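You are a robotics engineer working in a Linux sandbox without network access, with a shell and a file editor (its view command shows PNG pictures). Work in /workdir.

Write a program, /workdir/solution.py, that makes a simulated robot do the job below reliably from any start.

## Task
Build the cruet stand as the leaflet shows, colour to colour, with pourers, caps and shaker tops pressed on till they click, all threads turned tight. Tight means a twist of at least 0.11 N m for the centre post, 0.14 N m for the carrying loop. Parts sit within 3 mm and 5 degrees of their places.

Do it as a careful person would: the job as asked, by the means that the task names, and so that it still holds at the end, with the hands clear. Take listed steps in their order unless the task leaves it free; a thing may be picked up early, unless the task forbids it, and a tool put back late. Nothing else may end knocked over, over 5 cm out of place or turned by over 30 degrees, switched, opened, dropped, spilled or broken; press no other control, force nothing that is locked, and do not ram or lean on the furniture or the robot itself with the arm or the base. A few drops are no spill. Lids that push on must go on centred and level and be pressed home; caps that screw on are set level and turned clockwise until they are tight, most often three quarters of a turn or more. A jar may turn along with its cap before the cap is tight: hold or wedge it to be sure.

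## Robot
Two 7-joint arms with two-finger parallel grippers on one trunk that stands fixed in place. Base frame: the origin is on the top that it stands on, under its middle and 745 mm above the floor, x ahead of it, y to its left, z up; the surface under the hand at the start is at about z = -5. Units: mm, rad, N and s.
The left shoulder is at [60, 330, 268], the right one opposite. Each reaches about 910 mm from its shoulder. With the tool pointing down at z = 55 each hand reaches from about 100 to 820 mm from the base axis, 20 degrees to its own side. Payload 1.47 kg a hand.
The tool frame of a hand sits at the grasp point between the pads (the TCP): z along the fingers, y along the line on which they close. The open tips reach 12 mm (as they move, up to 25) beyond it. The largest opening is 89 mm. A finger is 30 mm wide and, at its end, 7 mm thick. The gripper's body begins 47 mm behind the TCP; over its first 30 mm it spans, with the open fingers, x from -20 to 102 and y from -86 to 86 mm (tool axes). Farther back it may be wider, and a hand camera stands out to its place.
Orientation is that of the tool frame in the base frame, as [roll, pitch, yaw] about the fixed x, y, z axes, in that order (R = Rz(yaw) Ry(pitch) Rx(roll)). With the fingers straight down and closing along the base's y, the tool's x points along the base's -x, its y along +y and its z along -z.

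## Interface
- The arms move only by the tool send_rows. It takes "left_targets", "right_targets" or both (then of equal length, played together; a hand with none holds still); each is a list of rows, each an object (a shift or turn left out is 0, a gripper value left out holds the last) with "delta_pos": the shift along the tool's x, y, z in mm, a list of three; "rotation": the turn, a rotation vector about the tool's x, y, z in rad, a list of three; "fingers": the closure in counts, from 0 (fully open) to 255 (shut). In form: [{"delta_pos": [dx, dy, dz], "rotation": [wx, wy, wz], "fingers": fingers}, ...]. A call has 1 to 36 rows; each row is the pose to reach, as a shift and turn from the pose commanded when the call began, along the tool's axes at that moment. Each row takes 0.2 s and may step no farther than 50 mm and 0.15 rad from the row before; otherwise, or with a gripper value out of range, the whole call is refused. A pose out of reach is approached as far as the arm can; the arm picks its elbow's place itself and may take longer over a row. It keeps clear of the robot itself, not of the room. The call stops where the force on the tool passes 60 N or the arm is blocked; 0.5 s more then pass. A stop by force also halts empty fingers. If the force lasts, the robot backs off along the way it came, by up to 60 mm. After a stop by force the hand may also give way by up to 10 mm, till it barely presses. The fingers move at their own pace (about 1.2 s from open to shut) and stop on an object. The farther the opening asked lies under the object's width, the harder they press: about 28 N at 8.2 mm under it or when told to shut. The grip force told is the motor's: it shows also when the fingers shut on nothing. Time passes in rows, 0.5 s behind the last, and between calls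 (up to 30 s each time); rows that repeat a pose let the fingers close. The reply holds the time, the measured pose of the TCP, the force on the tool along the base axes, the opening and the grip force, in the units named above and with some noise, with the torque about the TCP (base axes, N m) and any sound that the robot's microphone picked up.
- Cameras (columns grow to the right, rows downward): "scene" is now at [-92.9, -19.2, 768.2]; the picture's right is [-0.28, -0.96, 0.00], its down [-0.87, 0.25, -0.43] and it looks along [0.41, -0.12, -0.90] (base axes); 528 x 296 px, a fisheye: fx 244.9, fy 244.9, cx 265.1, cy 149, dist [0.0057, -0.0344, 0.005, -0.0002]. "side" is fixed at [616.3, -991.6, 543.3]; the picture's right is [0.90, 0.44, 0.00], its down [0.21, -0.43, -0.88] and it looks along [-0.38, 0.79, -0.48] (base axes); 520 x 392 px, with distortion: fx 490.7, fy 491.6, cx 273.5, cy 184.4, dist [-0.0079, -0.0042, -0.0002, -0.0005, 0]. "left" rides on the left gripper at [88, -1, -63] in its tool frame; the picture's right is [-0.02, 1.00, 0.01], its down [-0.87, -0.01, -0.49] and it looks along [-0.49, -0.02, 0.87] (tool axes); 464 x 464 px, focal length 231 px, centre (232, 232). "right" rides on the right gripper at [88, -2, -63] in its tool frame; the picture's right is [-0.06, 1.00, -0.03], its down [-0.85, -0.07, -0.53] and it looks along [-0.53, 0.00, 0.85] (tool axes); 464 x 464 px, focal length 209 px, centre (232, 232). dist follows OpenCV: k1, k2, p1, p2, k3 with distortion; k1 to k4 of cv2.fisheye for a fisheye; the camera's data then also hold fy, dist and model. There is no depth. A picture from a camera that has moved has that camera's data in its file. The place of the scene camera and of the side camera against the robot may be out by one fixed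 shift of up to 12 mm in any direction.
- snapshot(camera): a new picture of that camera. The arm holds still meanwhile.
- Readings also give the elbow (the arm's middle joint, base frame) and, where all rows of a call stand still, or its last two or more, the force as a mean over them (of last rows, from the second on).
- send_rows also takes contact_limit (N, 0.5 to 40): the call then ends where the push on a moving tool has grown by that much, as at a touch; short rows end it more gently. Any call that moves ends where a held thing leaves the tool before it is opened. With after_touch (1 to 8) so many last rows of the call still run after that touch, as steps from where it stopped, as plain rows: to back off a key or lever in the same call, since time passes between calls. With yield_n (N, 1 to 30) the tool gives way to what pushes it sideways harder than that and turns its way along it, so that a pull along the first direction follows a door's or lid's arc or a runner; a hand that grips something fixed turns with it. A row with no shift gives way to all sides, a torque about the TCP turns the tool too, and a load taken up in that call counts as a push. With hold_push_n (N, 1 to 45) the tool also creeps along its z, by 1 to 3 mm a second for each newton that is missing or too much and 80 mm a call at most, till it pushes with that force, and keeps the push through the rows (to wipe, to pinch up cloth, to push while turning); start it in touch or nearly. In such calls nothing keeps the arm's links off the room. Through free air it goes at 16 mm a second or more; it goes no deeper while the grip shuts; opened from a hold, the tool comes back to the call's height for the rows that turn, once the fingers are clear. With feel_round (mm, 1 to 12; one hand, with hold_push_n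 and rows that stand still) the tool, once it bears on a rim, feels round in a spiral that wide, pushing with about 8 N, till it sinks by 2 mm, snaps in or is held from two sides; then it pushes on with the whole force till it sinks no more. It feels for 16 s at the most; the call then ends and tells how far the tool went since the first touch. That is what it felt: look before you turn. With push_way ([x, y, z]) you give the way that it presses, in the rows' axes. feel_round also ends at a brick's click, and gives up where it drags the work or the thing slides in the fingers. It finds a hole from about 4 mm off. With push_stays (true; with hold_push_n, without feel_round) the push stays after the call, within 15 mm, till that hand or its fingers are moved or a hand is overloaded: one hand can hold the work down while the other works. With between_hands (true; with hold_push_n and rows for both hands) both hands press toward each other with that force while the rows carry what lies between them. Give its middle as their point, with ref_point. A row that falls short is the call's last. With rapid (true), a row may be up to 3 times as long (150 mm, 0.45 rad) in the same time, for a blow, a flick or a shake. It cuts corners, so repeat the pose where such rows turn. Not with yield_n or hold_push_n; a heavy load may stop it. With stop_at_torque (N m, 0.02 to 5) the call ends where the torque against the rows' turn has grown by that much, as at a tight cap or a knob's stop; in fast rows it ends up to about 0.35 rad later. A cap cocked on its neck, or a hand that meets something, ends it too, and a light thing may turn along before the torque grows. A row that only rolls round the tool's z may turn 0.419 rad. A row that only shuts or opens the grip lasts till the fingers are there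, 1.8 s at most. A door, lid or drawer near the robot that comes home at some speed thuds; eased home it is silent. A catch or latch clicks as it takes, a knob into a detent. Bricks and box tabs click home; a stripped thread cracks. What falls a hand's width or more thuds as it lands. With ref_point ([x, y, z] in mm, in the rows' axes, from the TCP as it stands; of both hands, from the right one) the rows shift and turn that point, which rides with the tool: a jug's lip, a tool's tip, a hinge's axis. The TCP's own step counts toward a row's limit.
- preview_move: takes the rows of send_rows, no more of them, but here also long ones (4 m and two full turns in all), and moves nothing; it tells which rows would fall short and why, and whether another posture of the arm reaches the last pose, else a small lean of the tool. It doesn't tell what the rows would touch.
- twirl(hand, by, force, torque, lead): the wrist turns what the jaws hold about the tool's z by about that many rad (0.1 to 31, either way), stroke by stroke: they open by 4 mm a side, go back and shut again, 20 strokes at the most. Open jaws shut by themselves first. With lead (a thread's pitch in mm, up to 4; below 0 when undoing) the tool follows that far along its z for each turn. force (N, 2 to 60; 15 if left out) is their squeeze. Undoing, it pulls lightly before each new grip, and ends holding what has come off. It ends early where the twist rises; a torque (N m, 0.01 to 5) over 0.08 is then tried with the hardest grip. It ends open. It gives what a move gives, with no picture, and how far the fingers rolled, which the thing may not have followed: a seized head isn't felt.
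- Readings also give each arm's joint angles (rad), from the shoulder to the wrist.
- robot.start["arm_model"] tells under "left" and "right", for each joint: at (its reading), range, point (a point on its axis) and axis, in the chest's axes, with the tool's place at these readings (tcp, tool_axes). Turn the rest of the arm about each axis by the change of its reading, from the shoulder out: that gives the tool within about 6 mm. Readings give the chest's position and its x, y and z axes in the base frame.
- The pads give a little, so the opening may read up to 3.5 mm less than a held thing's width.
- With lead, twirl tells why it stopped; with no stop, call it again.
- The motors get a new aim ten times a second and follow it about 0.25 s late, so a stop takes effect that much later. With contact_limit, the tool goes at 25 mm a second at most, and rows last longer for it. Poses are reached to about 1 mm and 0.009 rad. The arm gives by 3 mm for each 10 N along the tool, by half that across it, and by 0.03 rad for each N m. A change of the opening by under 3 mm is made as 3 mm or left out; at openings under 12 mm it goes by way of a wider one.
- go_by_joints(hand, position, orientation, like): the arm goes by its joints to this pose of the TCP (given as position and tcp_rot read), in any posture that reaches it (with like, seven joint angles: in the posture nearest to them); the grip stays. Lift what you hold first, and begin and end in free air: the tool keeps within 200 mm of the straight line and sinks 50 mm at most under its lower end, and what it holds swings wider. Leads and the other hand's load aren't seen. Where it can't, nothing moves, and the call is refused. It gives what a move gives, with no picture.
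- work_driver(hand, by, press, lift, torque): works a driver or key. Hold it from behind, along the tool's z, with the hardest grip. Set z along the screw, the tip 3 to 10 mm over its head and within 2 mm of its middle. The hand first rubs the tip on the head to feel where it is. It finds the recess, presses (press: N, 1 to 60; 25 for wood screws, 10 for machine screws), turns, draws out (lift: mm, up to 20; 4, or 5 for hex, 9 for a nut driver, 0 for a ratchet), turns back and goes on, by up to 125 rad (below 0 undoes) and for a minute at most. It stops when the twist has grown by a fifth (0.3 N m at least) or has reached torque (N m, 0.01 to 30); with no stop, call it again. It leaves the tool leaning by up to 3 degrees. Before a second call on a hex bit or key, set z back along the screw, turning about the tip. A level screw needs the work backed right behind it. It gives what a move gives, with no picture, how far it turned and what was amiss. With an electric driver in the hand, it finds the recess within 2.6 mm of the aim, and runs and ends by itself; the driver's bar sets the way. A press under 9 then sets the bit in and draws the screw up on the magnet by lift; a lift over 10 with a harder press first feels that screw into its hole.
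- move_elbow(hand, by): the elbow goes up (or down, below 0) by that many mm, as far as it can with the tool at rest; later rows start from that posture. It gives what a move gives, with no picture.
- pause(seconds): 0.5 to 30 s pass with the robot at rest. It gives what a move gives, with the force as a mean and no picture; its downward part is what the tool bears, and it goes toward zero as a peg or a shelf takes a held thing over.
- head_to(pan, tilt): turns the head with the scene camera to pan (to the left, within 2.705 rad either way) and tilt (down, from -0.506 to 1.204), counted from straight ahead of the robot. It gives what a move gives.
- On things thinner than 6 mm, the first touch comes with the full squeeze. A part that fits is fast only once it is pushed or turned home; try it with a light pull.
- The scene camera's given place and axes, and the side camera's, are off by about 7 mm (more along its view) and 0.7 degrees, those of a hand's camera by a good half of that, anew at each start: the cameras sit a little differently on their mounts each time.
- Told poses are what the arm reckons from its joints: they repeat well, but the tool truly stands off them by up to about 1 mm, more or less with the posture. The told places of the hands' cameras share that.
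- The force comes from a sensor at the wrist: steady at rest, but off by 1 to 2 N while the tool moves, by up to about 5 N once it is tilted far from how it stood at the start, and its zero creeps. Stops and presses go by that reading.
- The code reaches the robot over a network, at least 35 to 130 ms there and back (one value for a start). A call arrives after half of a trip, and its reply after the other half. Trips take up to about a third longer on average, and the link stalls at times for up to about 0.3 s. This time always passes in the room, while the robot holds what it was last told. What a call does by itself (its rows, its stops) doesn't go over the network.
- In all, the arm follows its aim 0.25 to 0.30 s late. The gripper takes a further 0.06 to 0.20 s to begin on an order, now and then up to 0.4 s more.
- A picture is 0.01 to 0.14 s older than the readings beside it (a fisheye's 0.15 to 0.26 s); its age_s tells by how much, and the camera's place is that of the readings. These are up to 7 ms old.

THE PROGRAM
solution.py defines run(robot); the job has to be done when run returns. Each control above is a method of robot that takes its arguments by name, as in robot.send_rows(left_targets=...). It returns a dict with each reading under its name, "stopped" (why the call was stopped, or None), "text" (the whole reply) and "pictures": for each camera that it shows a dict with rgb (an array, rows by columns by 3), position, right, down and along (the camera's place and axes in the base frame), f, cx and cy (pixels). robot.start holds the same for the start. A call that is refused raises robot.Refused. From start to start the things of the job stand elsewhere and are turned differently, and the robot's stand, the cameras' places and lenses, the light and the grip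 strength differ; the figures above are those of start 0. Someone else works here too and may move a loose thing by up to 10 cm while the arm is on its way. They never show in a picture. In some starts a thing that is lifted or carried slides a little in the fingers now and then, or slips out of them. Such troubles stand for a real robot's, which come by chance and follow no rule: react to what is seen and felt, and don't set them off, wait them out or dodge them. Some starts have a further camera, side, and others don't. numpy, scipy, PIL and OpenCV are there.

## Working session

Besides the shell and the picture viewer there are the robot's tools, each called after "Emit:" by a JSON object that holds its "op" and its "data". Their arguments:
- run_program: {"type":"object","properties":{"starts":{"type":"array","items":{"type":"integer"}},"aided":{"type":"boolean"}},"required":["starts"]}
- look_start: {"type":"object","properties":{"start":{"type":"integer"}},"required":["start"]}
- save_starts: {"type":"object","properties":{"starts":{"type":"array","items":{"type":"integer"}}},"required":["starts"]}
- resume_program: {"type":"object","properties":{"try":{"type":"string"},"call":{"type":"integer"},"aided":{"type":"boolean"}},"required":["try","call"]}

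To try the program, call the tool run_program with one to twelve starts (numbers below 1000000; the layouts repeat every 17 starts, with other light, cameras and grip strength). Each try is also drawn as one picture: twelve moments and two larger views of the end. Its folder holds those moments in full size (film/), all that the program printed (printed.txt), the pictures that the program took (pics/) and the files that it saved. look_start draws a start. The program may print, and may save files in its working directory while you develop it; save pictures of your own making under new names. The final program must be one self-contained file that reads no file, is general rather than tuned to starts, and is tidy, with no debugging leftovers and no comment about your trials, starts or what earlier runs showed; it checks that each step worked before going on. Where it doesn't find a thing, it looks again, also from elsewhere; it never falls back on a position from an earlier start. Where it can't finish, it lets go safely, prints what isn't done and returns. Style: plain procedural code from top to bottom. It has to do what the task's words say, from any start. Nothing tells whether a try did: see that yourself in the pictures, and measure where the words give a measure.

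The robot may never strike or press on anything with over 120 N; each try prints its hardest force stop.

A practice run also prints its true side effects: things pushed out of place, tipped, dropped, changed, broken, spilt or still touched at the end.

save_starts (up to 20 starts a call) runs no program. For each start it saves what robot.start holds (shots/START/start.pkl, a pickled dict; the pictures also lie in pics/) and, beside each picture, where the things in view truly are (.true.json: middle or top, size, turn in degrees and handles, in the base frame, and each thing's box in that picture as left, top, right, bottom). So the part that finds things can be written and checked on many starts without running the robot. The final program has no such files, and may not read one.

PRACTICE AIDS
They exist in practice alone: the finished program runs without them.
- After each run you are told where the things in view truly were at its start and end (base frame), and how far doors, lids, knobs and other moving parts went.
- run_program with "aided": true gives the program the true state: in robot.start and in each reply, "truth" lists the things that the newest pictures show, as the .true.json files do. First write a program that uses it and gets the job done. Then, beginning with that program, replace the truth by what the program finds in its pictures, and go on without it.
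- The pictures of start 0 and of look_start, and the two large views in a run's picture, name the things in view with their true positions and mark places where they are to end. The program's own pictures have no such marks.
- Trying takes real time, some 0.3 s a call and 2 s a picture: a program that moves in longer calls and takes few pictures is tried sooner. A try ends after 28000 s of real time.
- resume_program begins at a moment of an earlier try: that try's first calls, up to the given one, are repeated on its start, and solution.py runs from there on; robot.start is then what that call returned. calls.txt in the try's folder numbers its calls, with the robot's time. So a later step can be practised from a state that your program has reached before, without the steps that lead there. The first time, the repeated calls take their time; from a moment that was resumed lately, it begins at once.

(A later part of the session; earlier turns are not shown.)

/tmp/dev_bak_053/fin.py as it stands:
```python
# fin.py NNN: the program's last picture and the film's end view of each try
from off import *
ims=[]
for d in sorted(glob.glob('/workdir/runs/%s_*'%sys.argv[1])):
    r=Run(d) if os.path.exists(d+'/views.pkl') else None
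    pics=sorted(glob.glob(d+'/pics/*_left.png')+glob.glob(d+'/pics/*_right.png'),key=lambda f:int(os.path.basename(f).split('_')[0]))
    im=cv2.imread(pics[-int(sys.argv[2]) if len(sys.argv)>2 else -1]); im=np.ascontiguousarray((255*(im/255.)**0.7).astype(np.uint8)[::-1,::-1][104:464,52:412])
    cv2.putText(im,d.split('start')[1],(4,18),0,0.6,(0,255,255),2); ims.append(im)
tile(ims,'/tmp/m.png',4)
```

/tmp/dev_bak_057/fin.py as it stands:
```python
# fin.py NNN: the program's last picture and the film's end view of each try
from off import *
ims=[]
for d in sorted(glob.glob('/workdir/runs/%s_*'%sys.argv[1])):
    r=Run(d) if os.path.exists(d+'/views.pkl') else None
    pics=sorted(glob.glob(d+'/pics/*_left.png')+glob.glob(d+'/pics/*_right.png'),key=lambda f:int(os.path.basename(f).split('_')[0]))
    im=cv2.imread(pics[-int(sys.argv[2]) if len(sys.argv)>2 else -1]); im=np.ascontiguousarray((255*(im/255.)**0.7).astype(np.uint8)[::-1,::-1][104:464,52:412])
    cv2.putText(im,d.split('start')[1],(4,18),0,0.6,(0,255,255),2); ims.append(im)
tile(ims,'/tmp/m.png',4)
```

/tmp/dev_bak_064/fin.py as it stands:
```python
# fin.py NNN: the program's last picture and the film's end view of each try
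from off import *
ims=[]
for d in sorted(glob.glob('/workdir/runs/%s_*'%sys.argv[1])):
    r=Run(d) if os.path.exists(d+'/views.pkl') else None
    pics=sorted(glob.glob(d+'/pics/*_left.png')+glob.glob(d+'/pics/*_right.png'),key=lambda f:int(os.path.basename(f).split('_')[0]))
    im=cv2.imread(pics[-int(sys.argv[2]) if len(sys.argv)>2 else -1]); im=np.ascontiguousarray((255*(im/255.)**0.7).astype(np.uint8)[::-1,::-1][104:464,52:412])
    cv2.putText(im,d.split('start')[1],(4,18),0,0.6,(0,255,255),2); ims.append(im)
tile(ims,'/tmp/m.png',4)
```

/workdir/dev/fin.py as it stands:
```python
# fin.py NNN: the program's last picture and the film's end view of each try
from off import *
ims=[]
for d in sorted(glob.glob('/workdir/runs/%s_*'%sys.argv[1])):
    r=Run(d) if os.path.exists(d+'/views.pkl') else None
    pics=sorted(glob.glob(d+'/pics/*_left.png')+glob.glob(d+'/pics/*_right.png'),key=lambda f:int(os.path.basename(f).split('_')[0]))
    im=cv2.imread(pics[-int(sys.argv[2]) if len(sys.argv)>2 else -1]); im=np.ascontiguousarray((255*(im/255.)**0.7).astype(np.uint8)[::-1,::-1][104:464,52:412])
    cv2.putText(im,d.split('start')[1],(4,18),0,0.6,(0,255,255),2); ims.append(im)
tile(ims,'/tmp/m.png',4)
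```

Emit:
{"op": "run_program", "data": {"starts": [500,501,502,503,504,505,506,507,508,509,510,511]}}

```text
start 500: the program ran to its end; ended at 1510 s after 973 calls; force stops 0; side effects: none; picture: runs/065_start500/film.png
truly, at the start (base frame, mm): ring plate middle [459.0, 323.0, 16.0], turned 24.0 degrees; wooden sleeve middle [354.0, -163.0, 46.0], turned 74.0 degrees; soy cruet middle [421.0, -167.0, 53.0], turned 15.0 degrees; vinegar cruet middle [442.0, 460.0, 53.0], turned 101.0 degrees; chilli cruet middle [500.0, -262.0, 53.0], turned -66.0 degrees; sesame cruet middle [332.0, 348.0, 53.0], turned -50.0 degrees; pepper shaker middle [349.0, -357.0, 41.0], turned 137.0 degrees; spice shaker middle [388.0, -232.0, 41.0], turned 63.0 degrees; centre post middle [353.0, 189.0, 73.0], turned -173.0 degrees; carrying loop middle [460.0, 118.0, 11.0], turned -79.0 degrees; black pourer middle [189.0, -326.0, 14.0], turned -131.0 degrees; black spout cap middle [253.0, 406.0, 11.0], turned -98.0 degrees; blue pourer middle [87.0, 223.0, 6.0], turned 74.0 degrees; blue spout cap middle [101.0, -215.0, 3.0], turned -90.0 degrees; red pourer middle [210.0, -392.0, 14.0], turned -150.0 degrees; red spout cap middle [211.0, 386.0, 11.0], turned 112.0 degrees
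truly, at the end (base frame, mm): ring plate middle [317.0, 33.0, 54.0], turned -34.0 degrees; wooden sleeve middle [317.0, 34.0, 104.0], turned 75.0 degrees; soy cruet middle [321.0, 94.0, 65.0], turned 74.0 degrees; vinegar cruet middle [370.0, 61.0, 65.0], turned 100.0 degrees; chilli cruet middle [367.0, 1.0, 65.0], turned -97.0 degrees; sesame cruet middle [313.0, -26.0, 65.0], turned -151.0 degrees; pepper shaker middle [264.0, 7.0, 53.0], turned -34.0 degrees; spice shaker middle [266.0, 68.0, 53.0], turned -122.0 degrees; centre post middle [317.0, 34.0, 85.0], turned 175.0 degrees; carrying loop middle [317.0, 34.0, 177.0], turned 159.0 degrees; black pourer middle [321.0, 94.0, 124.0], turned -23.0 degrees; black spout cap middle [321.0, 94.0, 137.0], turned 47.0 degrees; blue pourer middle [370.0, 61.0, 124.0], turned 76.0 degrees; blue spout cap middle [370.0, 61.0, 137.0], turned 76.0 degrees; red pourer middle [367.0, 1.0, 124.0], turned -45.0 degrees; red spout cap middle [367.0, 1.0, 137.0], turned 2.0 degrees
The cruet stand is built.

start 501: the program ran to its end; ended at 1600 s after 959 calls; force stops 0; side effects: none; picture: runs/065_start501/film.png
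truly, at the start (base frame, mm): ring plate middle [448.0, 137.0, 21.0], turned -117.0 degrees; wooden sleeve middle [443.0, -79.0, 53.0], turned -69.0 degrees; soy cruet middle [363.0, -499.0, 59.0], turned -80.0 degrees; vinegar cruet middle [332.0, -568.0, 59.0], turned 10.0 degrees; chilli cruet middle [281.0, 105.0, 59.0], turned 94.0 degrees; sesame cruet middle [419.0, -623.0, 59.0], turned -41.0 degrees; pepper shaker middle [332.0, 222.0, 47.0], turned 150.0 degrees; spice shaker middle [399.0, -367.0, 47.0], turned -73.0 degrees; centre post middle [315.0, -62.0, 79.0], turned -119.0 degrees; carrying loop middle [304.0, -382.0, 17.0], turned 139.0 degrees; black pourer middle [159.0, -18.0, 20.0], turned 43.0 degrees; black spout cap middle [121.0, 206.0, 17.0], turned -18.0 degrees; blue pourer middle [248.0, -610.0, 20.0], turned 95.0 degrees; blue spout cap middle [182.0, -414.0, 17.0], turned 162.0 degrees; red pourer middle [233.0, -550.0, 20.0], turned -39.0 degrees; red spout cap middle [77.0, 72.0, 9.0], turned 13.0 degrees
truly, at the end (base frame, mm): ring plate middle [272.0, -181.0, 60.0], turned 91.0 degrees; wooden sleeve middle [273.0, -182.0, 111.0], turned -76.0 degrees; soy cruet middle [269.0, -121.0, 71.0], turned 5.0 degrees; vinegar cruet middle [323.0, -150.0, 71.0], turned 149.0 degrees; chilli cruet middle [325.0, -208.0, 71.0], turned 101.0 degrees; sesame cruet middle [274.0, -241.0, 71.0], turned -145.0 degrees; pepper shaker middle [221.0, -213.0, 59.0], turned -120.0 degrees; spice shaker middle [219.0, -152.0, 59.0], turned 81.0 degrees; centre post middle [272.0, -181.0, 92.0], turned 142.0 degrees; carrying loop middle [272.0, -181.0, 184.0], turned -153.0 degrees; black pourer middle [269.0, -121.0, 131.0], turned 63.0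 degrees; black spout cap middle [269.0, -121.0, 144.0], turned 13.0 degrees; blue pourer middle [323.0, -150.0, 131.0], turned 82.0 degrees; blue spout cap middle [323.0, -150.0, 144.0], turned -3.0 degrees; red pourer middle [325.0, -208.0, 131.0], turned -59.0 degrees; red spout cap middle [325.0, -208.0, 144.0], turned -158.0 degrees
The cruet stand is built.

start 502: the program ran to its end; ended at 1613 s after 1016 calls; force stops 0; side effects: none; picture: runs/065_start502/film.png
truly, at the start (base frame, mm): ring plate middle [425.0, 105.0, 19.0], turned -53.0 degrees; wooden sleeve middle [334.0, -311.0, 50.0], turned 48.0 degrees; soy cruet middle [414.0, -572.0, 56.0], turned -60.0 degrees; vinegar cruet middle [374.0, -416.0, 56.0], turned -46.0 degrees; chilli cruet middle [297.0, -336.0, 56.0], turned -118.0 degrees; sesame cruet middle [351.0, 223.0, 56.0], turned -142.0 degrees; pepper shaker middle [248.0, -545.0, 44.0], turned 88.0 degrees; spice shaker middle [414.0, 280.0, 44.0], turned -19.0 degrees; centre post middle [365.0, -7.0, 76.0], turned 9.0 degrees; carrying loop middle [395.0, -307.0, 14.0], turned -166.0 degrees; black pourer middle [121.0, -567.0, 17.0], turned -92.0 degrees; black spout cap middle [253.0, 264.0, 14.0], turned -176.0 degrees; blue pourer middle [124.0, -94.0, 9.0], turned 117.0 degrees; blue spout cap middle [144.0, -448.0, 14.0], turned -34.0 degrees; red pourer middle [156.0, -401.0, 17.0], turned 142.0 degrees; red spout cap middle [187.0, 283.0, 14.0], turned 68.0 degrees
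truly, at the end (base frame, mm): ring plate middle [288.0, -146.0, 57.0], turned -93.0 degrees; wooden sleeve middle [288.0, -145.0, 108.0], turned 11.0 degrees; soy cruet middle [292.0, -85.0, 68.0], turned -7.0 degrees; vinegar cruet middle [342.0, -119.0, 68.0], turned 19.0 degrees; chilli cruet middle [338.0, -178.0, 68.0], turned -115.0 degrees; sesame cruet middle [285.0, -205.0, 68.0], turned -171.0 degrees; pepper shaker middle [235.0, -172.0, 56.0], turned 96.0 degrees; spice shaker middle [239.0, -111.0, 56.0], turned 171.0 degrees; centre post middle [288.0, -145.0, 88.0], turned 15.0 degrees; carrying loop middle [288.0, -145.0, 181.0], turned -99.0 degrees; black pourer middle [292.0, -85.0, 127.0], turned -140.0 degrees; black spout cap middle [292.0, -85.0, 141.0], turned 41.0 degrees; blue pourer middle [342.0, -119.0, 127.0], turned -55.0 degrees; blue spout cap middle [342.0, -119.0, 141.0], turned 91.0 degrees; red pourer middle [338.0, -178.0, 127.0], turned 18.0 degrees; red spout cap middle [338.0, -178.0, 141.0], turned -8.0 degrees
The cruet stand is built.

start 503: the program ran to its end; ended at 1649 s after 954 calls; force stops 0; side effects: none; picture: runs/065_start503/film.png
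truly, at the start (base frame, mm): ring plate middle [449.0, 74.0, 17.0], turned 111.0 degrees; wooden sleeve middle [508.0, -188.0, 48.0], turned -56.0 degrees; soy cruet middle [380.0, -565.0, 54.0], turned -11.0 degrees; vinegar cruet middle [564.0, -590.0, 54.0], turned 141.0 degrees; chilli cruet middle [321.0, 174.0, 54.0], turned -93.0 degrees; sesame cruet middle [664.0, -426.0, 15.0], turned -80.0 degrees; pepper shaker middle [461.0, -378.0, 42.0], turned 100.0 degrees; spice shaker middle [439.0, 239.0, 42.0], turned 138.0 degrees; centre post middle [384.0, -31.0, 74.0], turned 97.0 degrees; carrying loop middle [348.0, -375.0, 12.0], turned 39.0 degrees; black pourer middle [216.0, 5.0, 15.0], turned 156.0 degrees; black spout cap middle [208.0, 124.0, 12.0], turned -179.0 degrees; blue pourer middle [241.0, -453.0, 15.0], turned 80.0 degrees; blue spout cap middle [260.0, 93.0, 12.0], turned 129.0 degrees; red pourer middle [242.0, -605.0, 15.0], turned -35.0 degrees; red spout cap middle [312.0, -561.0, 12.0], turned 162.0 degrees
truly, at the end (base frame, mm): ring plate middle [342.0, -194.0, 55.0], turned 34.0 degrees; wooden sleeve middle [342.0, -193.0, 106.0], turned 4.0 degrees; soy cruet middle [338.0, -135.0, 66.0], turned -117.0 degrees; vinegar cruet middle [391.0, -161.0, 66.0], turned -103.0 degrees; chilli cruet middle [396.0, -219.0, 66.0], turned 61.0 degrees; sesame cruet middle [346.0, -252.0, 66.0], turned 84.0 degrees; pepper shaker middle [292.0, -228.0, 54.0], turned -41.0 degrees; spice shaker middle [287.0, -167.0, 54.0], turned -133.0 degrees; centre post middle [342.0, -193.0, 87.0], turned 72.0 degrees; carrying loop middle [342.0, -193.0, 179.0], turned -10.0 degrees; black pourer middle [338.0, -135.0, 126.0], turned 55.0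 degrees; black spout cap middle [338.0, -135.0, 139.0], turned 48.0 degrees; blue pourer middle [391.0, -161.0, 126.0], turned 62.0 degrees; blue spout cap middle [391.0, -161.0, 139.0], turned 59.0 degrees; red pourer middle [396.0, -219.0, 126.0], turned -55.0 degrees; red spout cap middle [396.0, -219.0, 139.0], turned -93.0 degrees
The cruet stand is built.

start 504: the program ran to its end; ended at 1466 s after 915 calls; force stops 0; side effects: none; picture: runs/065_start504/film.png
truly, at the start (base frame, mm): ring plate middle [494.0, 268.0, 16.0], turned 124.0 degrees; wooden sleeve middle [489.0, -122.0, 47.0], turned 66.0 degrees; soy cruet middle [492.0, -366.0, 53.0], turned -55.0 degrees; vinegar cruet middle [537.0, -285.0, 53.0], turned -60.0 degrees; chilli cruet middle [406.0, 473.0, 53.0], turned 114.0 degrees; sesame cruet middle [302.0, -161.0, 53.0], turned -19.0 degrees; pepper shaker middle [418.0, -308.0, 41.0], turned 140.0 degrees; spice shaker middle [464.0, 434.0, 41.0], turned 103.0 degrees; centre post middle [400.0, 181.0, 74.0], turned -122.0 degrees; carrying loop middle [444.0, -185.0, 11.0], turned -171.0 degrees; black pourer middle [219.0, -172.0, 15.0], turned -103.0 degrees; black spout cap middle [225.0, 455.0, 6.0], turned 170.0 degrees; blue pourer middle [189.0, 195.0, 7.0], turned -112.0 degrees; blue spout cap middle [184.0, -341.0, 12.0], turned 124.0 degrees; red pourer middle [369.0, 370.0, 15.0], turned -173.0 degrees; red spout cap middle [206.0, 364.0, 3.0], turned -90.0 degrees
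truly, at the end (base frame, mm): ring plate middle [343.0, 35.0, 54.0], turned 83.0 degrees; wooden sleeve middle [343.0, 36.0, 105.0], turned 110.0 degrees; soy cruet middle [350.0, 95.0, 65.0], turned -18.0 degrees; vinegar cruet middle [399.0, 59.0, 65.0], turned -164.0 degrees; chilli cruet middle [392.0, -1.0, 65.0], turned 53.0 degrees; sesame cruet middle [336.0, -25.0, 65.0], turned -64.0 degrees; pepper shaker middle [286.0, 11.0, 53.0], turned -92.0 degrees; spice shaker middle [294.0, 72.0, 53.0], turned -87.0 degrees; centre post middle [343.0, 35.0, 86.0], turned -161.0 degrees; carrying loop middle [343.0, 35.0, 178.0], turned -103.0 degrees; black pourer middle [350.0, 95.0, 125.0], turned -28.0 degrees; black spout cap middle [350.0, 95.0, 138.0], turned 127.0 degrees; blue pourer middle [399.0, 59.0, 125.0], turned -83.0 degrees; blue spout cap middle [399.0, 59.0, 138.0], turned -64.0 degrees; red pourer middle [392.0, -1.0, 125.0], turned -87.0 degrees; red spout cap middle [392.0, -1.0, 138.0], turned 71.0 degrees
The cruet stand is built.

start 505: the program ran to its end; ended at 1690 s after 1066 calls; force stops 0; side effects: none; picture: runs/065_start505/film.png
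truly, at the start (base frame, mm): ring plate middle [457.0, 140.0, 14.0], turned -156.0 degrees; wooden sleeve middle [480.0, -91.0, 45.0], turned -35.0 degrees; soy cruet middle [362.0, 392.0, 12.0], turned 6.0 degrees; vinegar cruet middle [669.0, -431.0, 12.0], turned 94.0 degrees; chilli cruet middle [435.0, 251.0, 51.0], turned -126.0 degrees; sesame cruet middle [488.0, -565.0, 51.0], turned -158.0 degrees; pepper shaker middle [538.0, -323.0, 39.0], turned -154.0 degrees; spice shaker middle [491.0, -470.0, 39.0], turned -3.0 degrees; centre post middle [371.0, 30.0, 72.0], turned 153.0 degrees; carrying loop middle [508.0, -251.0, 9.0], turned 16.0 degrees; black pourer middle [116.0, -515.0, 5.0], turned -64.0 degrees; black spout cap middle [117.0, 169.0, 2.0], turned -76.0 degrees; blue pourer middle [119.0, 23.0, 5.0], turned -73.0 degrees; blue spout cap middle [332.0, -448.0, 10.0], turned -11.0 degrees; red pourer middle [167.0, -581.0, 5.0], turned 166.0 degrees; red spout cap middle [211.0, 189.0, 10.0], turned -50.0 degrees
truly, at the end (base frame, mm): ring plate middle [336.0, -132.0, 52.0], turned -145.0 degrees; wooden sleeve middle [337.0, -133.0, 103.0], turned 12.0 degrees; soy cruet middle [333.0, -72.0, 63.0], turned 142.0 degrees; vinegar cruet middle [387.0, -99.0, 63.0], turned -54.0 degrees; chilli cruet middle [392.0, -159.0, 63.0], turned -62.0 degrees; sesame cruet middle [342.0, -192.0, 63.0], turned 147.0 degrees; pepper shaker middle [288.0, -166.0, 51.0], turned 44.0 degrees; spice shaker middle [283.0, -106.0, 51.0], turned -161.0 degrees; centre post middle [337.0, -132.0, 84.0], turned 155.0 degrees; carrying loop middle [337.0, -132.0, 176.0], turned -161.0 degrees; black pourer middle [333.0, -72.0, 123.0], turned 111.0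 degrees; black spout cap middle [333.0, -72.0, 136.0], turned 110.0 degrees; blue pourer middle [387.0, -99.0, 123.0], turned -33.0 degrees; blue spout cap middle [387.0, -99.0, 136.0], turned -42.0 degrees; red pourer middle [392.0, -159.0, 123.0], turned -56.0 degrees; red spout cap middle [392.0, -159.0, 136.0], turned -17.0 degrees
The cruet stand is built.

start 506: the program ran to its end; ended at 3344 s after 2123 calls; force stops 0; side effects: none; picture: runs/065_start506/film.png
truly, at the start (base frame, mm): ring plate middle [442.0, 616.0, 12.0], turned -41.0 degrees; wooden sleeve middle [524.0, 105.0, 44.0], turned -11.0 degrees; soy cruet middle [304.0, 564.0, 50.0], turned -2.0 degrees; vinegar cruet middle [442.0, 101.0, 50.0], turned 89.0 degrees; chilli cruet middle [455.0, 43.0, 50.0], turned -142.0 degrees; sesame cruet middle [507.0, -149.0, 50.0], turned 136.0 degrees; pepper shaker middle [335.0, 44.0, 38.0], turned 61.0 degrees; spice shaker middle [281.0, 708.0, 38.0], turned -162.0 degrees; centre post middle [340.0, 449.0, 71.0], turned 104.0 degrees; carrying loop middle [498.0, 379.0, 8.0], turned 72.0 degrees; black pourer middle [256.0, -165.0, 12.0], turned -158.0 degrees; black spout cap middle [99.0, 565.0, 1.0], turned -172.0 degrees; blue pourer middle [173.0, 453.0, 12.0], turned 93.0 degrees; blue spout cap middle [173.0, -89.0, 1.0], turned -69.0 degrees; red pourer middle [230.0, 27.0, 12.0], turned 136.0 degrees; red spout cap middle [33.0, 567.0, 1.0], turned -86.0 degrees
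truly, at the end (base frame, mm): ring plate middle [326.0, 265.0, 51.0], turned 141.0 degrees; wooden sleeve middle [325.0, 264.0, 102.0], turned 16.0 degrees; soy cruet middle [337.0, 324.0, 62.0], turned 56.0 degrees; vinegar cruet middle [383.0, 285.0, 62.0], turned 42.0 degrees; chilli cruet middle [371.0, 226.0, 62.0], turned 17.0 degrees; sesame cruet middle [314.0, 206.0, 62.0], turned -2.0 degrees; pepper shaker middle [268.0, 246.0, 53.0], turned 1.0 degrees; spice shaker middle [280.0, 304.0, 50.0], turned -26.0 degrees; centre post middle [325.0, 265.0, 83.0], turned -3.0 degrees; carrying loop middle [325.0, 265.0, 175.0], turned -50.0 degrees; black pourer middle [337.0, 324.0, 122.0], turned -120.0 degrees; black spout cap middle [337.0, 324.0, 135.0], turned 22.0 degrees; blue pourer middle [383.0, 285.0, 122.0], turned -37.0 degrees; blue spout cap middle [383.0, 285.0, 135.0], turned 72.0 degrees; red pourer middle [371.0, 226.0, 122.0], turned -77.0 degrees; red spout cap middle [371.0, 226.0, 135.0], turned -19.0 degrees
The cruet stand is built.

start 507: the program ran to its end; ended at 1569 s after 993 calls; force stops 0; side effects: none; picture: runs/065_start507/film.png
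truly, at the start (base frame, mm): ring plate middle [431.0, 80.0, 17.0], turned 4.0 degrees; wooden sleeve middle [461.0, -351.0, 48.0], turned 165.0 degrees; soy cruet middle [336.0, -541.0, 54.0], turned 110.0 degrees; vinegar cruet middle [389.0, -386.0, 54.0], turned 17.0 degrees; chilli cruet middle [430.0, 250.0, 54.0], turned 95.0 degrees; sesame cruet middle [312.0, 271.0, 54.0], turned -76.0 degrees; pepper shaker middle [499.0, -507.0, 42.0], turned -88.0 degrees; spice shaker middle [318.0, -404.0, 42.0], turned -141.0 degrees; centre post middle [355.0, -4.0, 75.0], turned -121.0 degrees; carrying loop middle [470.0, -228.0, 12.0], turned -116.0 degrees; black pourer middle [183.0, -594.0, 16.0], turned -170.0 degrees; black spout cap middle [189.0, 254.0, 13.0], turned -65.0 degrees; blue pourer middle [145.0, -24.0, 7.0], turned 86.0 degrees; blue spout cap middle [196.0, 153.0, 13.0], turned -110.0 degrees; red pourer middle [204.0, -479.0, 16.0], turned -169.0 degrees; red spout cap middle [254.0, -319.0, 13.0], turned -77.0 degrees
truly, at the end (base frame, mm): ring plate middle [301.0, -158.0, 55.0], turned -31.0 degrees; wooden sleeve middle [302.0, -157.0, 106.0], turned 180.0 degrees; soy cruet middle [301.0, -98.0, 66.0], turned 170.0 degrees; vinegar cruet middle [353.0, -129.0, 66.0], turned 85.0 degrees; chilli cruet middle [353.0, -187.0, 66.0], turned 45.0 degrees; sesame cruet middle [300.0, -217.0, 66.0], turned -93.0 degrees; pepper shaker middle [248.0, -187.0, 54.0], turned -155.0 degrees; spice shaker middle [249.0, -127.0, 54.0], turned -27.0 degrees; centre post middle [301.0, -158.0, 87.0], turned -140.0 degrees; carrying loop middle [301.0, -158.0, 179.0], turned -13.0 degrees; black pourer middle [301.0, -98.0, 126.0], turned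 20.0 degrees; black spout cap middle [301.0, -98.0, 139.0], turned 49.0 degrees; blue pourer middle [353.0, -129.0, 126.0], turned -19.0 degrees; blue spout cap middle [353.0, -129.0, 139.0], turned 56.0 degrees; red pourer middle [353.0, -187.0, 126.0], turned -50.0 degrees; red spout cap middle [353.0, -187.0, 139.0], turned 30.0 degrees
The cruet stand is built.

start 508: the program ran to its end; ended at 1452 s after 930 calls; force stops 0; side effects: none; picture: runs/065_start508/film.png
truly, at the start (base frame, mm): ring plate middle [538.0, 243.0, 18.0], turned 10.0 degrees; wooden sleeve middle [462.0, -256.0, 51.0], turned -86.0 degrees; soy cruet middle [451.0, -450.0, 58.0], turned 118.0 degrees; vinegar cruet middle [326.0, -244.0, 58.0], turned -50.0 degrees; chilli cruet middle [354.0, -392.0, 58.0], turned 122.0 degrees; sesame cruet middle [359.0, 342.0, 58.0], turned -18.0 degrees; pepper shaker middle [301.0, -454.0, 46.0], turned -4.0 degrees; spice shaker middle [389.0, 269.0, 46.0], turned 39.0 degrees; centre post middle [375.0, 40.0, 78.0], turned -92.0 degrees; carrying loop middle [503.0, -111.0, 16.0], turned 142.0 degrees; black pourer middle [226.0, -475.0, 19.0], turned 140.0 degrees; black spout cap middle [226.0, 224.0, 16.0], turned 111.0 degrees; blue pourer middle [139.0, -149.0, 11.0], turned 95.0 degrees; blue spout cap middle [165.0, -413.0, 16.0], turned -170.0 degrees; red pourer middle [120.0, -450.0, 11.0], turned 112.0 degrees; red spout cap middle [203.0, 316.0, 16.0], turned -159.0 degrees
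truly, at the end (base frame, mm): ring plate middle [310.0, -80.0, 59.0], turned -94.0 degrees; wooden sleeve middle [311.0, -80.0, 109.0], turned -57.0 degrees; soy cruet middle [316.0, -20.0, 70.0], turned 150.0 degrees; vinegar cruet middle [365.0, -54.0, 70.0], turned -25.0 degrees; chilli cruet middle [360.0, -115.0, 70.0], turned 131.0 degrees; sesame cruet middle [306.0, -140.0, 70.0], turned -84.0 degrees; pepper shaker middle [257.0, -105.0, 58.0], turned -50.0 degrees; spice shaker middle [261.0, -45.0, 58.0], turned -92.0 degrees; centre post middle [311.0, -80.0, 90.0], turned -90.0 degrees; carrying loop middle [311.0, -80.0, 182.0], turned -147.0 degrees; black pourer middle [316.0, -20.0, 129.0], turned 87.0 degrees; black spout cap middle [316.0, -20.0, 142.0], turned -11.0 degrees; blue pourer middle [365.0, -54.0, 129.0], turned 45.0 degrees; blue spout cap middle [365.0, -54.0, 142.0], turned 7.0 degrees; red pourer middle [360.0, -115.0, 129.0], turned 85.0 degrees; red spout cap middle [360.0, -115.0, 142.0], turned -148.0 degrees
The cruet stand is built.

start 509: the program ran to its end; ended at 1593 s after 985 calls; force stops 0; side effects: none; picture: runs/065_start509/film.png
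truly, at the start (base frame, mm): ring plate middle [461.0, 69.0, 20.0], turned 46.0 degrees; wooden sleeve middle [311.0, -376.0, 51.0], turned 161.0 degrees; soy cruet middle [465.0, -487.0, 57.0], turned 105.0 degrees; vinegar cruet middle [315.0, -526.0, 57.0], turned -11.0 degrees; chilli cruet middle [354.0, 260.0, 57.0], turned 112.0 degrees; sesame cruet middle [317.0, 189.0, 57.0], turned 104.0 degrees; pepper shaker middle [440.0, -427.0, 45.0], turned -27.0 degrees; spice shaker middle [380.0, -485.0, 45.0], turned 44.0 degrees; centre post middle [344.0, -9.0, 78.0], turned 82.0 degrees; carrying loop middle [455.0, -220.0, 15.0], turned 63.0 degrees; black spout cap middle [158.0, 239.0, 7.0], turned 108.0 degrees; blue pourer middle [180.0, 51.0, 19.0], turned -97.0 degrees; blue spout cap middle [65.0, -571.0, 7.0], turned 100.0 degrees; red pourer middle [125.0, -522.0, 19.0], turned 140.0 degrees; red spout cap middle [246.0, -390.0, 16.0], turned -106.0 degrees; yellow pourer middle [121.0, 78.0, 11.0], turned 136.0 degrees
truly, at the end (base frame, mm): ring plate middle [280.0, -169.0, 58.0], turned -36.0 degrees; wooden sleeve middle [280.0, -170.0, 109.0], turned -178.0 degrees; soy cruet middle [287.0, -109.0, 69.0], turned -167.0 degrees; vinegar cruet middle [335.0, -144.0, 69.0], turned 30.0 degrees; chilli cruet middle [329.0, -203.0, 69.0], turned 64.0 degrees; sesame cruet middle [275.0, -229.0, 69.0], turned -30.0 degrees; pepper shaker middle [226.0, -195.0, 57.0], turned -4.0 degrees; spice shaker middle [231.0, -134.0, 57.0], turned 144.0 degrees; centre post middle [280.0, -169.0, 90.0], turned 24.0 degrees; carrying loop middle [280.0, -169.0, 182.0], turned -11.0 degrees; black pourer middle [287.0, -109.0, 129.0], turned 148.0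 degrees; black spout cap middle [287.0, -109.0, 142.0], turned -43.0 degrees; blue pourer middle [335.0, -144.0, 129.0], turned -38.0 degrees; blue spout cap middle [335.0, -144.0, 142.0], turned -81.0 degrees; red pourer middle [329.0, -203.0, 129.0], turned -33.0 degrees; red spout cap middle [329.0, -203.0, 142.0], turned 30.0 degrees
The cruet stand is built.

start 510: the program ran to its end; ended at 1456 s after 923 calls; force stops 0; side effects: none; picture: runs/065_start510/film.png
truly, at the start (base frame, mm): ring plate middle [413.0, 128.0, 17.0], turned -36.0 degrees; wooden sleeve middle [365.0, -325.0, 48.0], turned 89.0 degrees; soy cruet middle [495.0, -334.0, 54.0], turned -63.0 degrees; vinegar cruet middle [370.0, -596.0, 54.0], turned -5.0 degrees; chilli cruet middle [286.0, 279.0, 54.0], turned -12.0 degrees; sesame cruet middle [419.0, -445.0, 54.0], turned -16.0 degrees; pepper shaker middle [294.0, 144.0, 42.0], turned 29.0 degrees; spice shaker middle [519.0, -486.0, 42.0], turned 120.0 degrees; centre post middle [318.0, -8.0, 75.0], turned -154.0 degrees; carrying loop middle [470.0, -197.0, 12.0], turned -103.0 degrees; black pourer middle [236.0, -595.0, 16.0], turned -126.0 degrees; black spout cap middle [101.0, 128.0, 5.0], turned -81.0 degrees; blue pourer middle [240.0, 105.0, 16.0], turned 179.0 degrees; blue spout cap middle [134.0, -600.0, 4.0], turned 143.0 degrees; red pourer middle [271.0, -379.0, 16.0], turned 70.0 degrees; red spout cap middle [147.0, 275.0, 13.0], turned 70.0 degrees
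truly, at the end (base frame, mm): ring plate middle [289.0, -156.0, 55.0], turned -86.0 degrees; wooden sleeve middle [288.0, -155.0, 106.0], turned 176.0 degrees; soy cruet middle [286.0, -96.0, 66.0], turned 21.0 degrees; vinegar cruet middle [339.0, -123.0, 66.0], turned 98.0 degrees; chilli cruet middle [343.0, -183.0, 66.0], turned 6.0 degrees; sesame cruet middle [292.0, -216.0, 66.0], turned -54.0 degrees; pepper shaker middle [239.0, -188.0, 54.0], turned 68.0 degrees; spice shaker middle [235.0, -129.0, 54.0], turned -83.0 degrees; centre post middle [288.0, -156.0, 87.0], turned 167.0 degrees; carrying loop middle [288.0, -156.0, 179.0], turned -16.0 degrees; black pourer middle [286.0, -96.0, 126.0], turned 42.0 degrees; black spout cap middle [286.0, -96.0, 139.0], turned 43.0 degrees; blue pourer middle [339.0, -123.0, 126.0], turned 84.0 degrees; blue spout cap middle [339.0, -123.0, 139.0], turned -156.0 degrees; red pourer middle [343.0, -183.0, 126.0], turned 24.0 degrees; red spout cap middle [343.0, -183.0, 139.0], turned -72.0 degrees
The cruet stand is built.

start 511: the program ran to its end; ended at 1580 s after 943 calls; force stops 0; side effects: none; picture: runs/065_start511/film.png
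truly, at the start (base frame, mm): ring plate middle [411.0, 450.0, 22.0], turned 7.0 degrees; wooden sleeve middle [466.0, 231.0, 53.0], turned 23.0 degrees; soy cruet middle [453.0, 12.0, 59.0], turned -119.0 degrees; vinegar cruet middle [400.0, -219.0, 59.0], turned -67.0 degrees; chilli cruet middle [308.0, 580.0, 59.0], turned 102.0 degrees; sesame cruet middle [472.0, -102.0, 59.0], turned -170.0 degrees; pepper shaker middle [387.0, 589.0, 47.0], turned 92.0 degrees; spice shaker middle [549.0, -194.0, 47.0], turned -142.0 degrees; centre post middle [368.0, 298.0, 79.0], turned 37.0 degrees; carrying loop middle [457.0, 122.0, 17.0], turned -136.0 degrees; black pourer middle [235.0, -190.0, 20.0], turned -16.0 degrees; black spout cap middle [116.0, 550.0, 9.0], turned -159.0 degrees; blue pourer middle [140.0, 171.0, 12.0], turned -82.0 degrees; blue spout cap middle [222.0, -126.0, 17.0], turned -83.0 degrees; red pourer middle [97.0, -152.0, 12.0], turned 121.0 degrees; red spout cap middle [94.0, 483.0, 9.0], turned -21.0 degrees
truly, at the end (base frame, mm): ring plate middle [308.0, 170.0, 60.0], turned 34.0 degrees; wooden sleeve middle [308.0, 170.0, 111.0], turned 55.0 degrees; soy cruet middle [303.0, 229.0, 71.0], turned 50.0 degrees; vinegar cruet middle [357.0, 203.0, 71.0], turned -34.0 degrees; chilli cruet middle [361.0, 144.0, 71.0], turned -36.0 degrees; sesame cruet middle [313.0, 110.0, 71.0], turned -163.0 degrees; pepper shaker middle [257.0, 136.0, 59.0], turned 2.0 degrees; spice shaker middle [253.0, 195.0, 59.0], turned 50.0 degrees; centre post middle [308.0, 170.0, 91.0], turned -4.0 degrees; carrying loop middle [308.0, 170.0, 184.0], turned -133.0 degrees; black pourer middle [303.0, 229.0, 130.0], turned 56.0 degrees; black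 spout cap middle [303.0, 229.0, 144.0], turned -13.0 degrees; blue pourer middle [357.0, 203.0, 130.0], turned -57.0 degrees; blue spout cap middle [357.0, 203.0, 144.0], turned 81.0 degrees; red pourer middle [361.0, 144.0, 130.0], turned -46.0 degrees; red spout cap middle [361.0, 144.0, 144.0], turned 40.0 degrees
The cruet stand is built.
```

```bash
cd /workdir; cd dev; python fin.py 065 1; cp /tmp/m.png /tmp/m065.png; ls ../runs/065_start506; cat ../runs/065_start506/printed.txt; ls ../runs/065_start506/pics | wc -l; cat pc.py
```

```text
calls.txt
film
film.png
pics
printed.txt
solution.py
The cruet stand is built.
720
# pc.py RUN first last [cols scale]: the program's pictures between two call numbers, labelled by call and time
import sys,glob,os,cv2,numpy as np
d='/workdir/runs/'+sys.argv[1]
pics=sorted([f for f in glob.glob(d+'/pics/*.png') if not os.path.basename(f).startswith('000')],key=lambda f:int(os.path.basename(f).split('_')[0]))
calls=[l.split() for l in open(d+'/calls.txt') if 'snapshot' in l]
print(len(pics),len(calls))
cols=int(sys.argv[4]) if len(sys.argv)>4 else 4; sc=float(sys.argv[5]) if len(sys.argv)>5 else 0.8
ims=[]
for f,c in zip(pics,calls):
    if int(sys.argv[2])<=int(c[0])<=int(sys.argv[3]):
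        im=cv2.imread(f); im=(255*(im/255.)**0.75).astype(np.uint8)[::-1,::-1]; im=cv2.resize(im,None,fx=sc,fy=sc,interpolation=cv2.INTER_AREA)
        cv2.putText(im,'%s t%s %s'%(c[0],c[1],os.path.basename(f)[:-4]),(4,14),0,0.5,(0,255,255),1); ims.append(im)
while len(ims)%cols: ims.append(0*ims[0])
cv2.imwrite('/tmp/m.png',np.vstack([np.hstack(ims[i:i+cols]) for i in range(0,len(ims),cols)]))
```

View /tmp/m065.png

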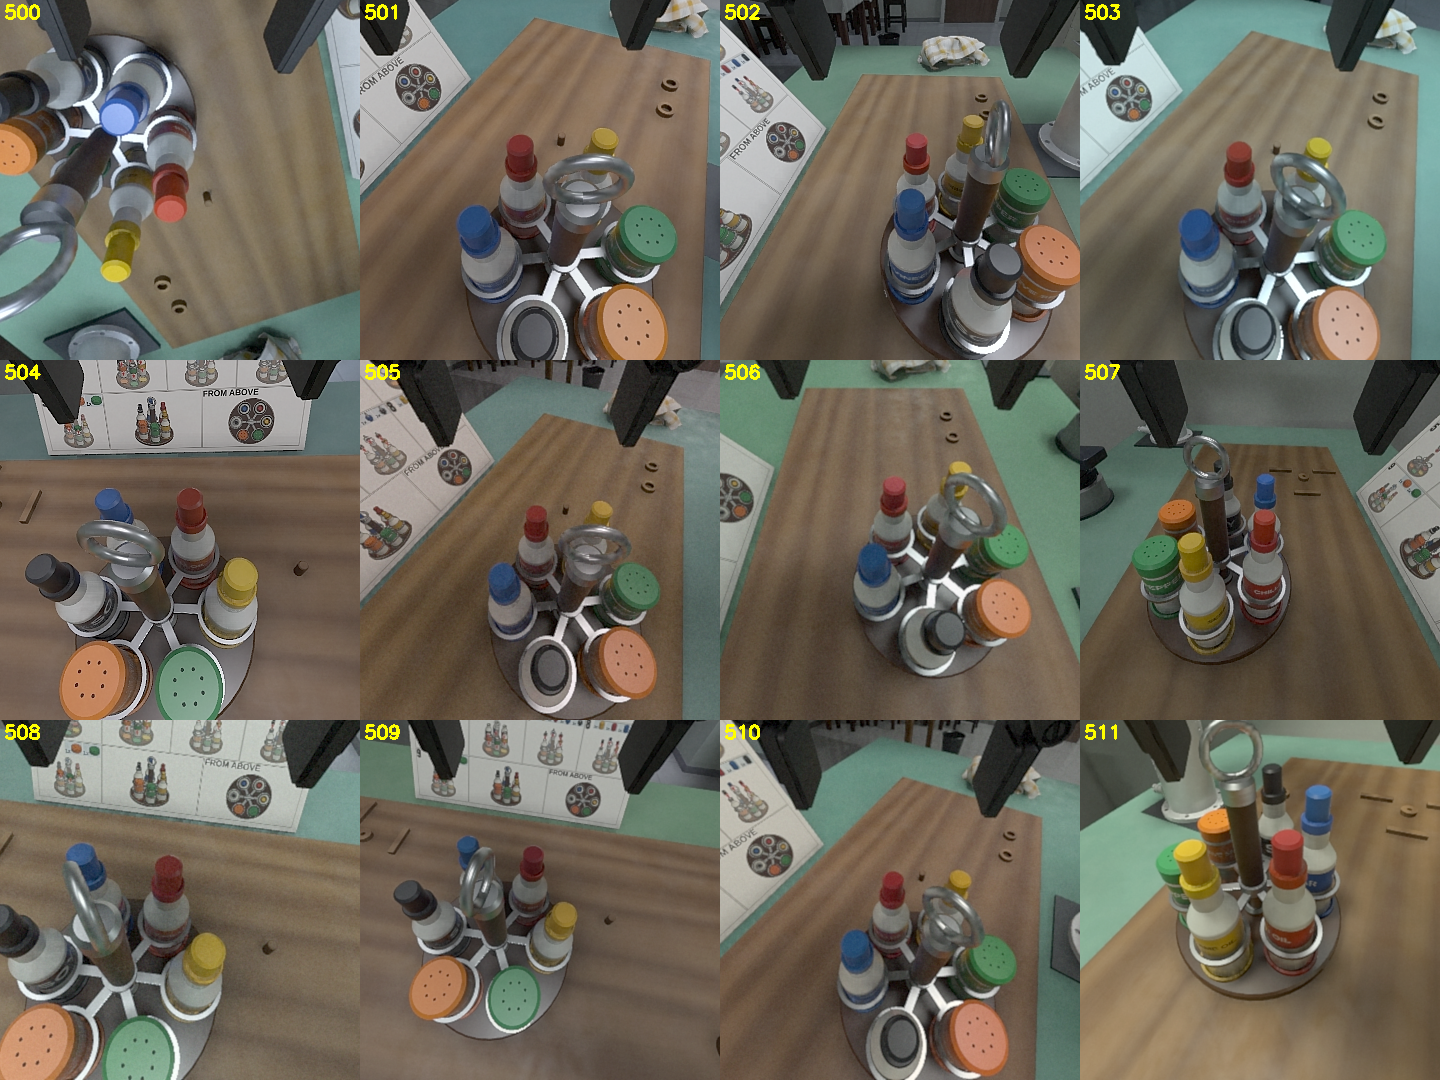

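View /workdir/runs/065_start506/film.png

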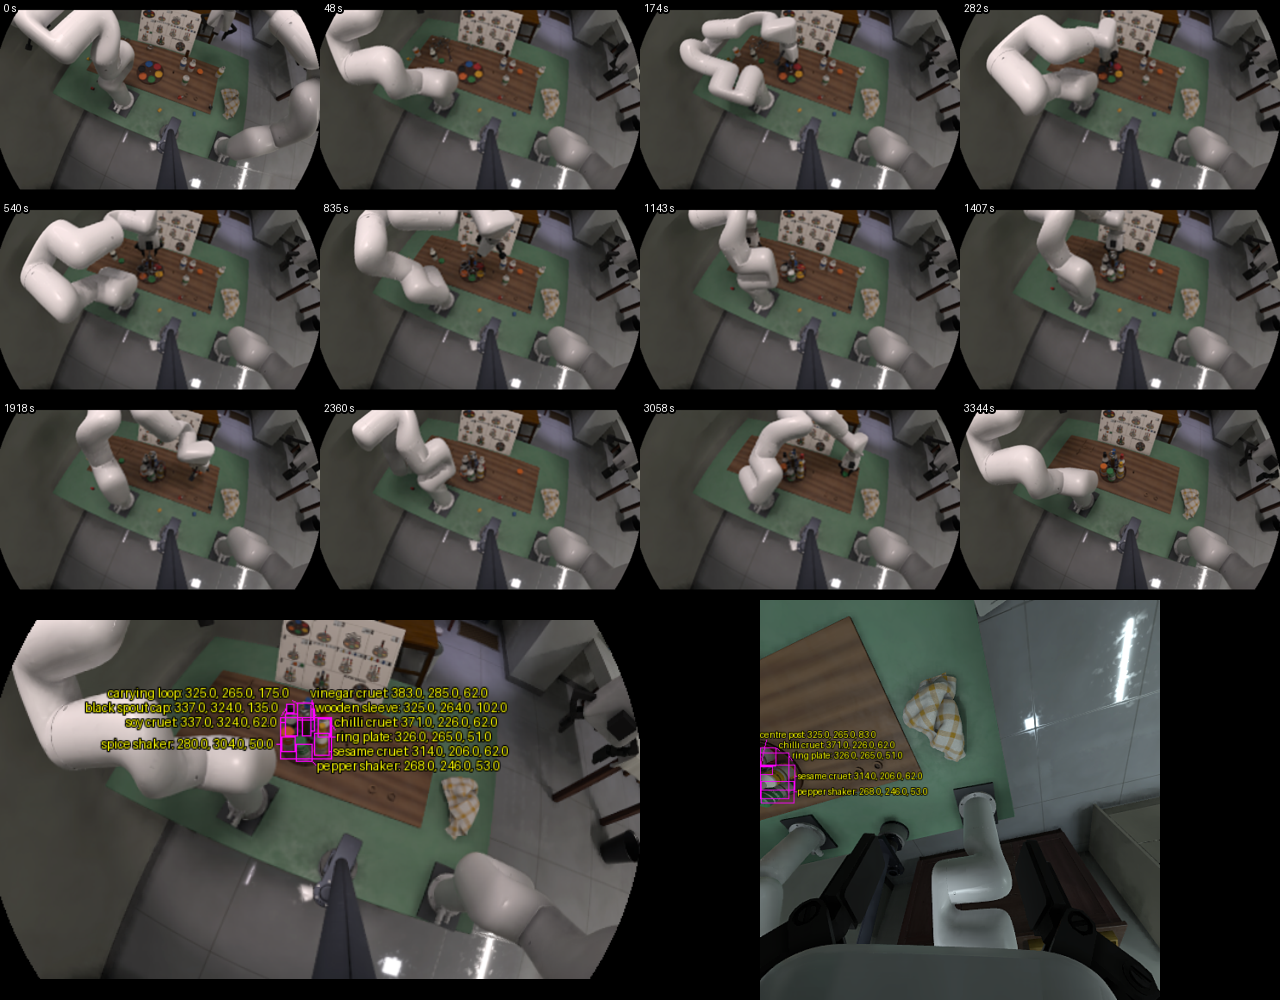

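```bash
cd /workdir/runs/065_start506; head -30 calls.txt | cut -c1-200; awk '{print $3,$4}' calls.txt | sed 's/(.*//' | sort | uniq -c | sort -rn | head; cd ../065_start511;  awk '{print $3,$4}' calls.txt | sed 's/(.*//' | sort | uniq -c | sort -rn | head
```

```text
1 2.6 s go_by_joints
2 5.2 s go_by_joints
3 5.3 s snapshot
4 10.7 s go_by_joints
5 10.8 s snapshot
6 15.3 s go_by_joints
7 15.4 s snapshot
8 17.3 s go_by_joints
9 17.5 s snapshot
10 19.1 s go_by_joints
11 19.3 s snapshot
12 22.6 s go_by_joints
13 22.8 s snapshot
14 24.5 s go_by_joints
15 24.6 s snapshot
16 26.6 s go_by_joints
17 29.5 s go_by_joints
18 32.3 s go_by_joints
19 32.4 s snapshot
20 35.1 s go_by_joints
21 35.3 s snapshot
22 37.5 s go_by_joints
23 37.7 s snapshot
24 41.1 s go_by_joints
25 41.2 s snapshot
26 43.7 s go_by_joints
27 43.8 s snapshot
28 47.7 s go_by_joints
29 49.5 s go_by_joints
30 49.6 s snapshot
   1231 s send_rows
    534 s go_by_joints
    356 s snapshot
    359 s send_rows
    343 s go_by_joints
    241 s snapshot
```

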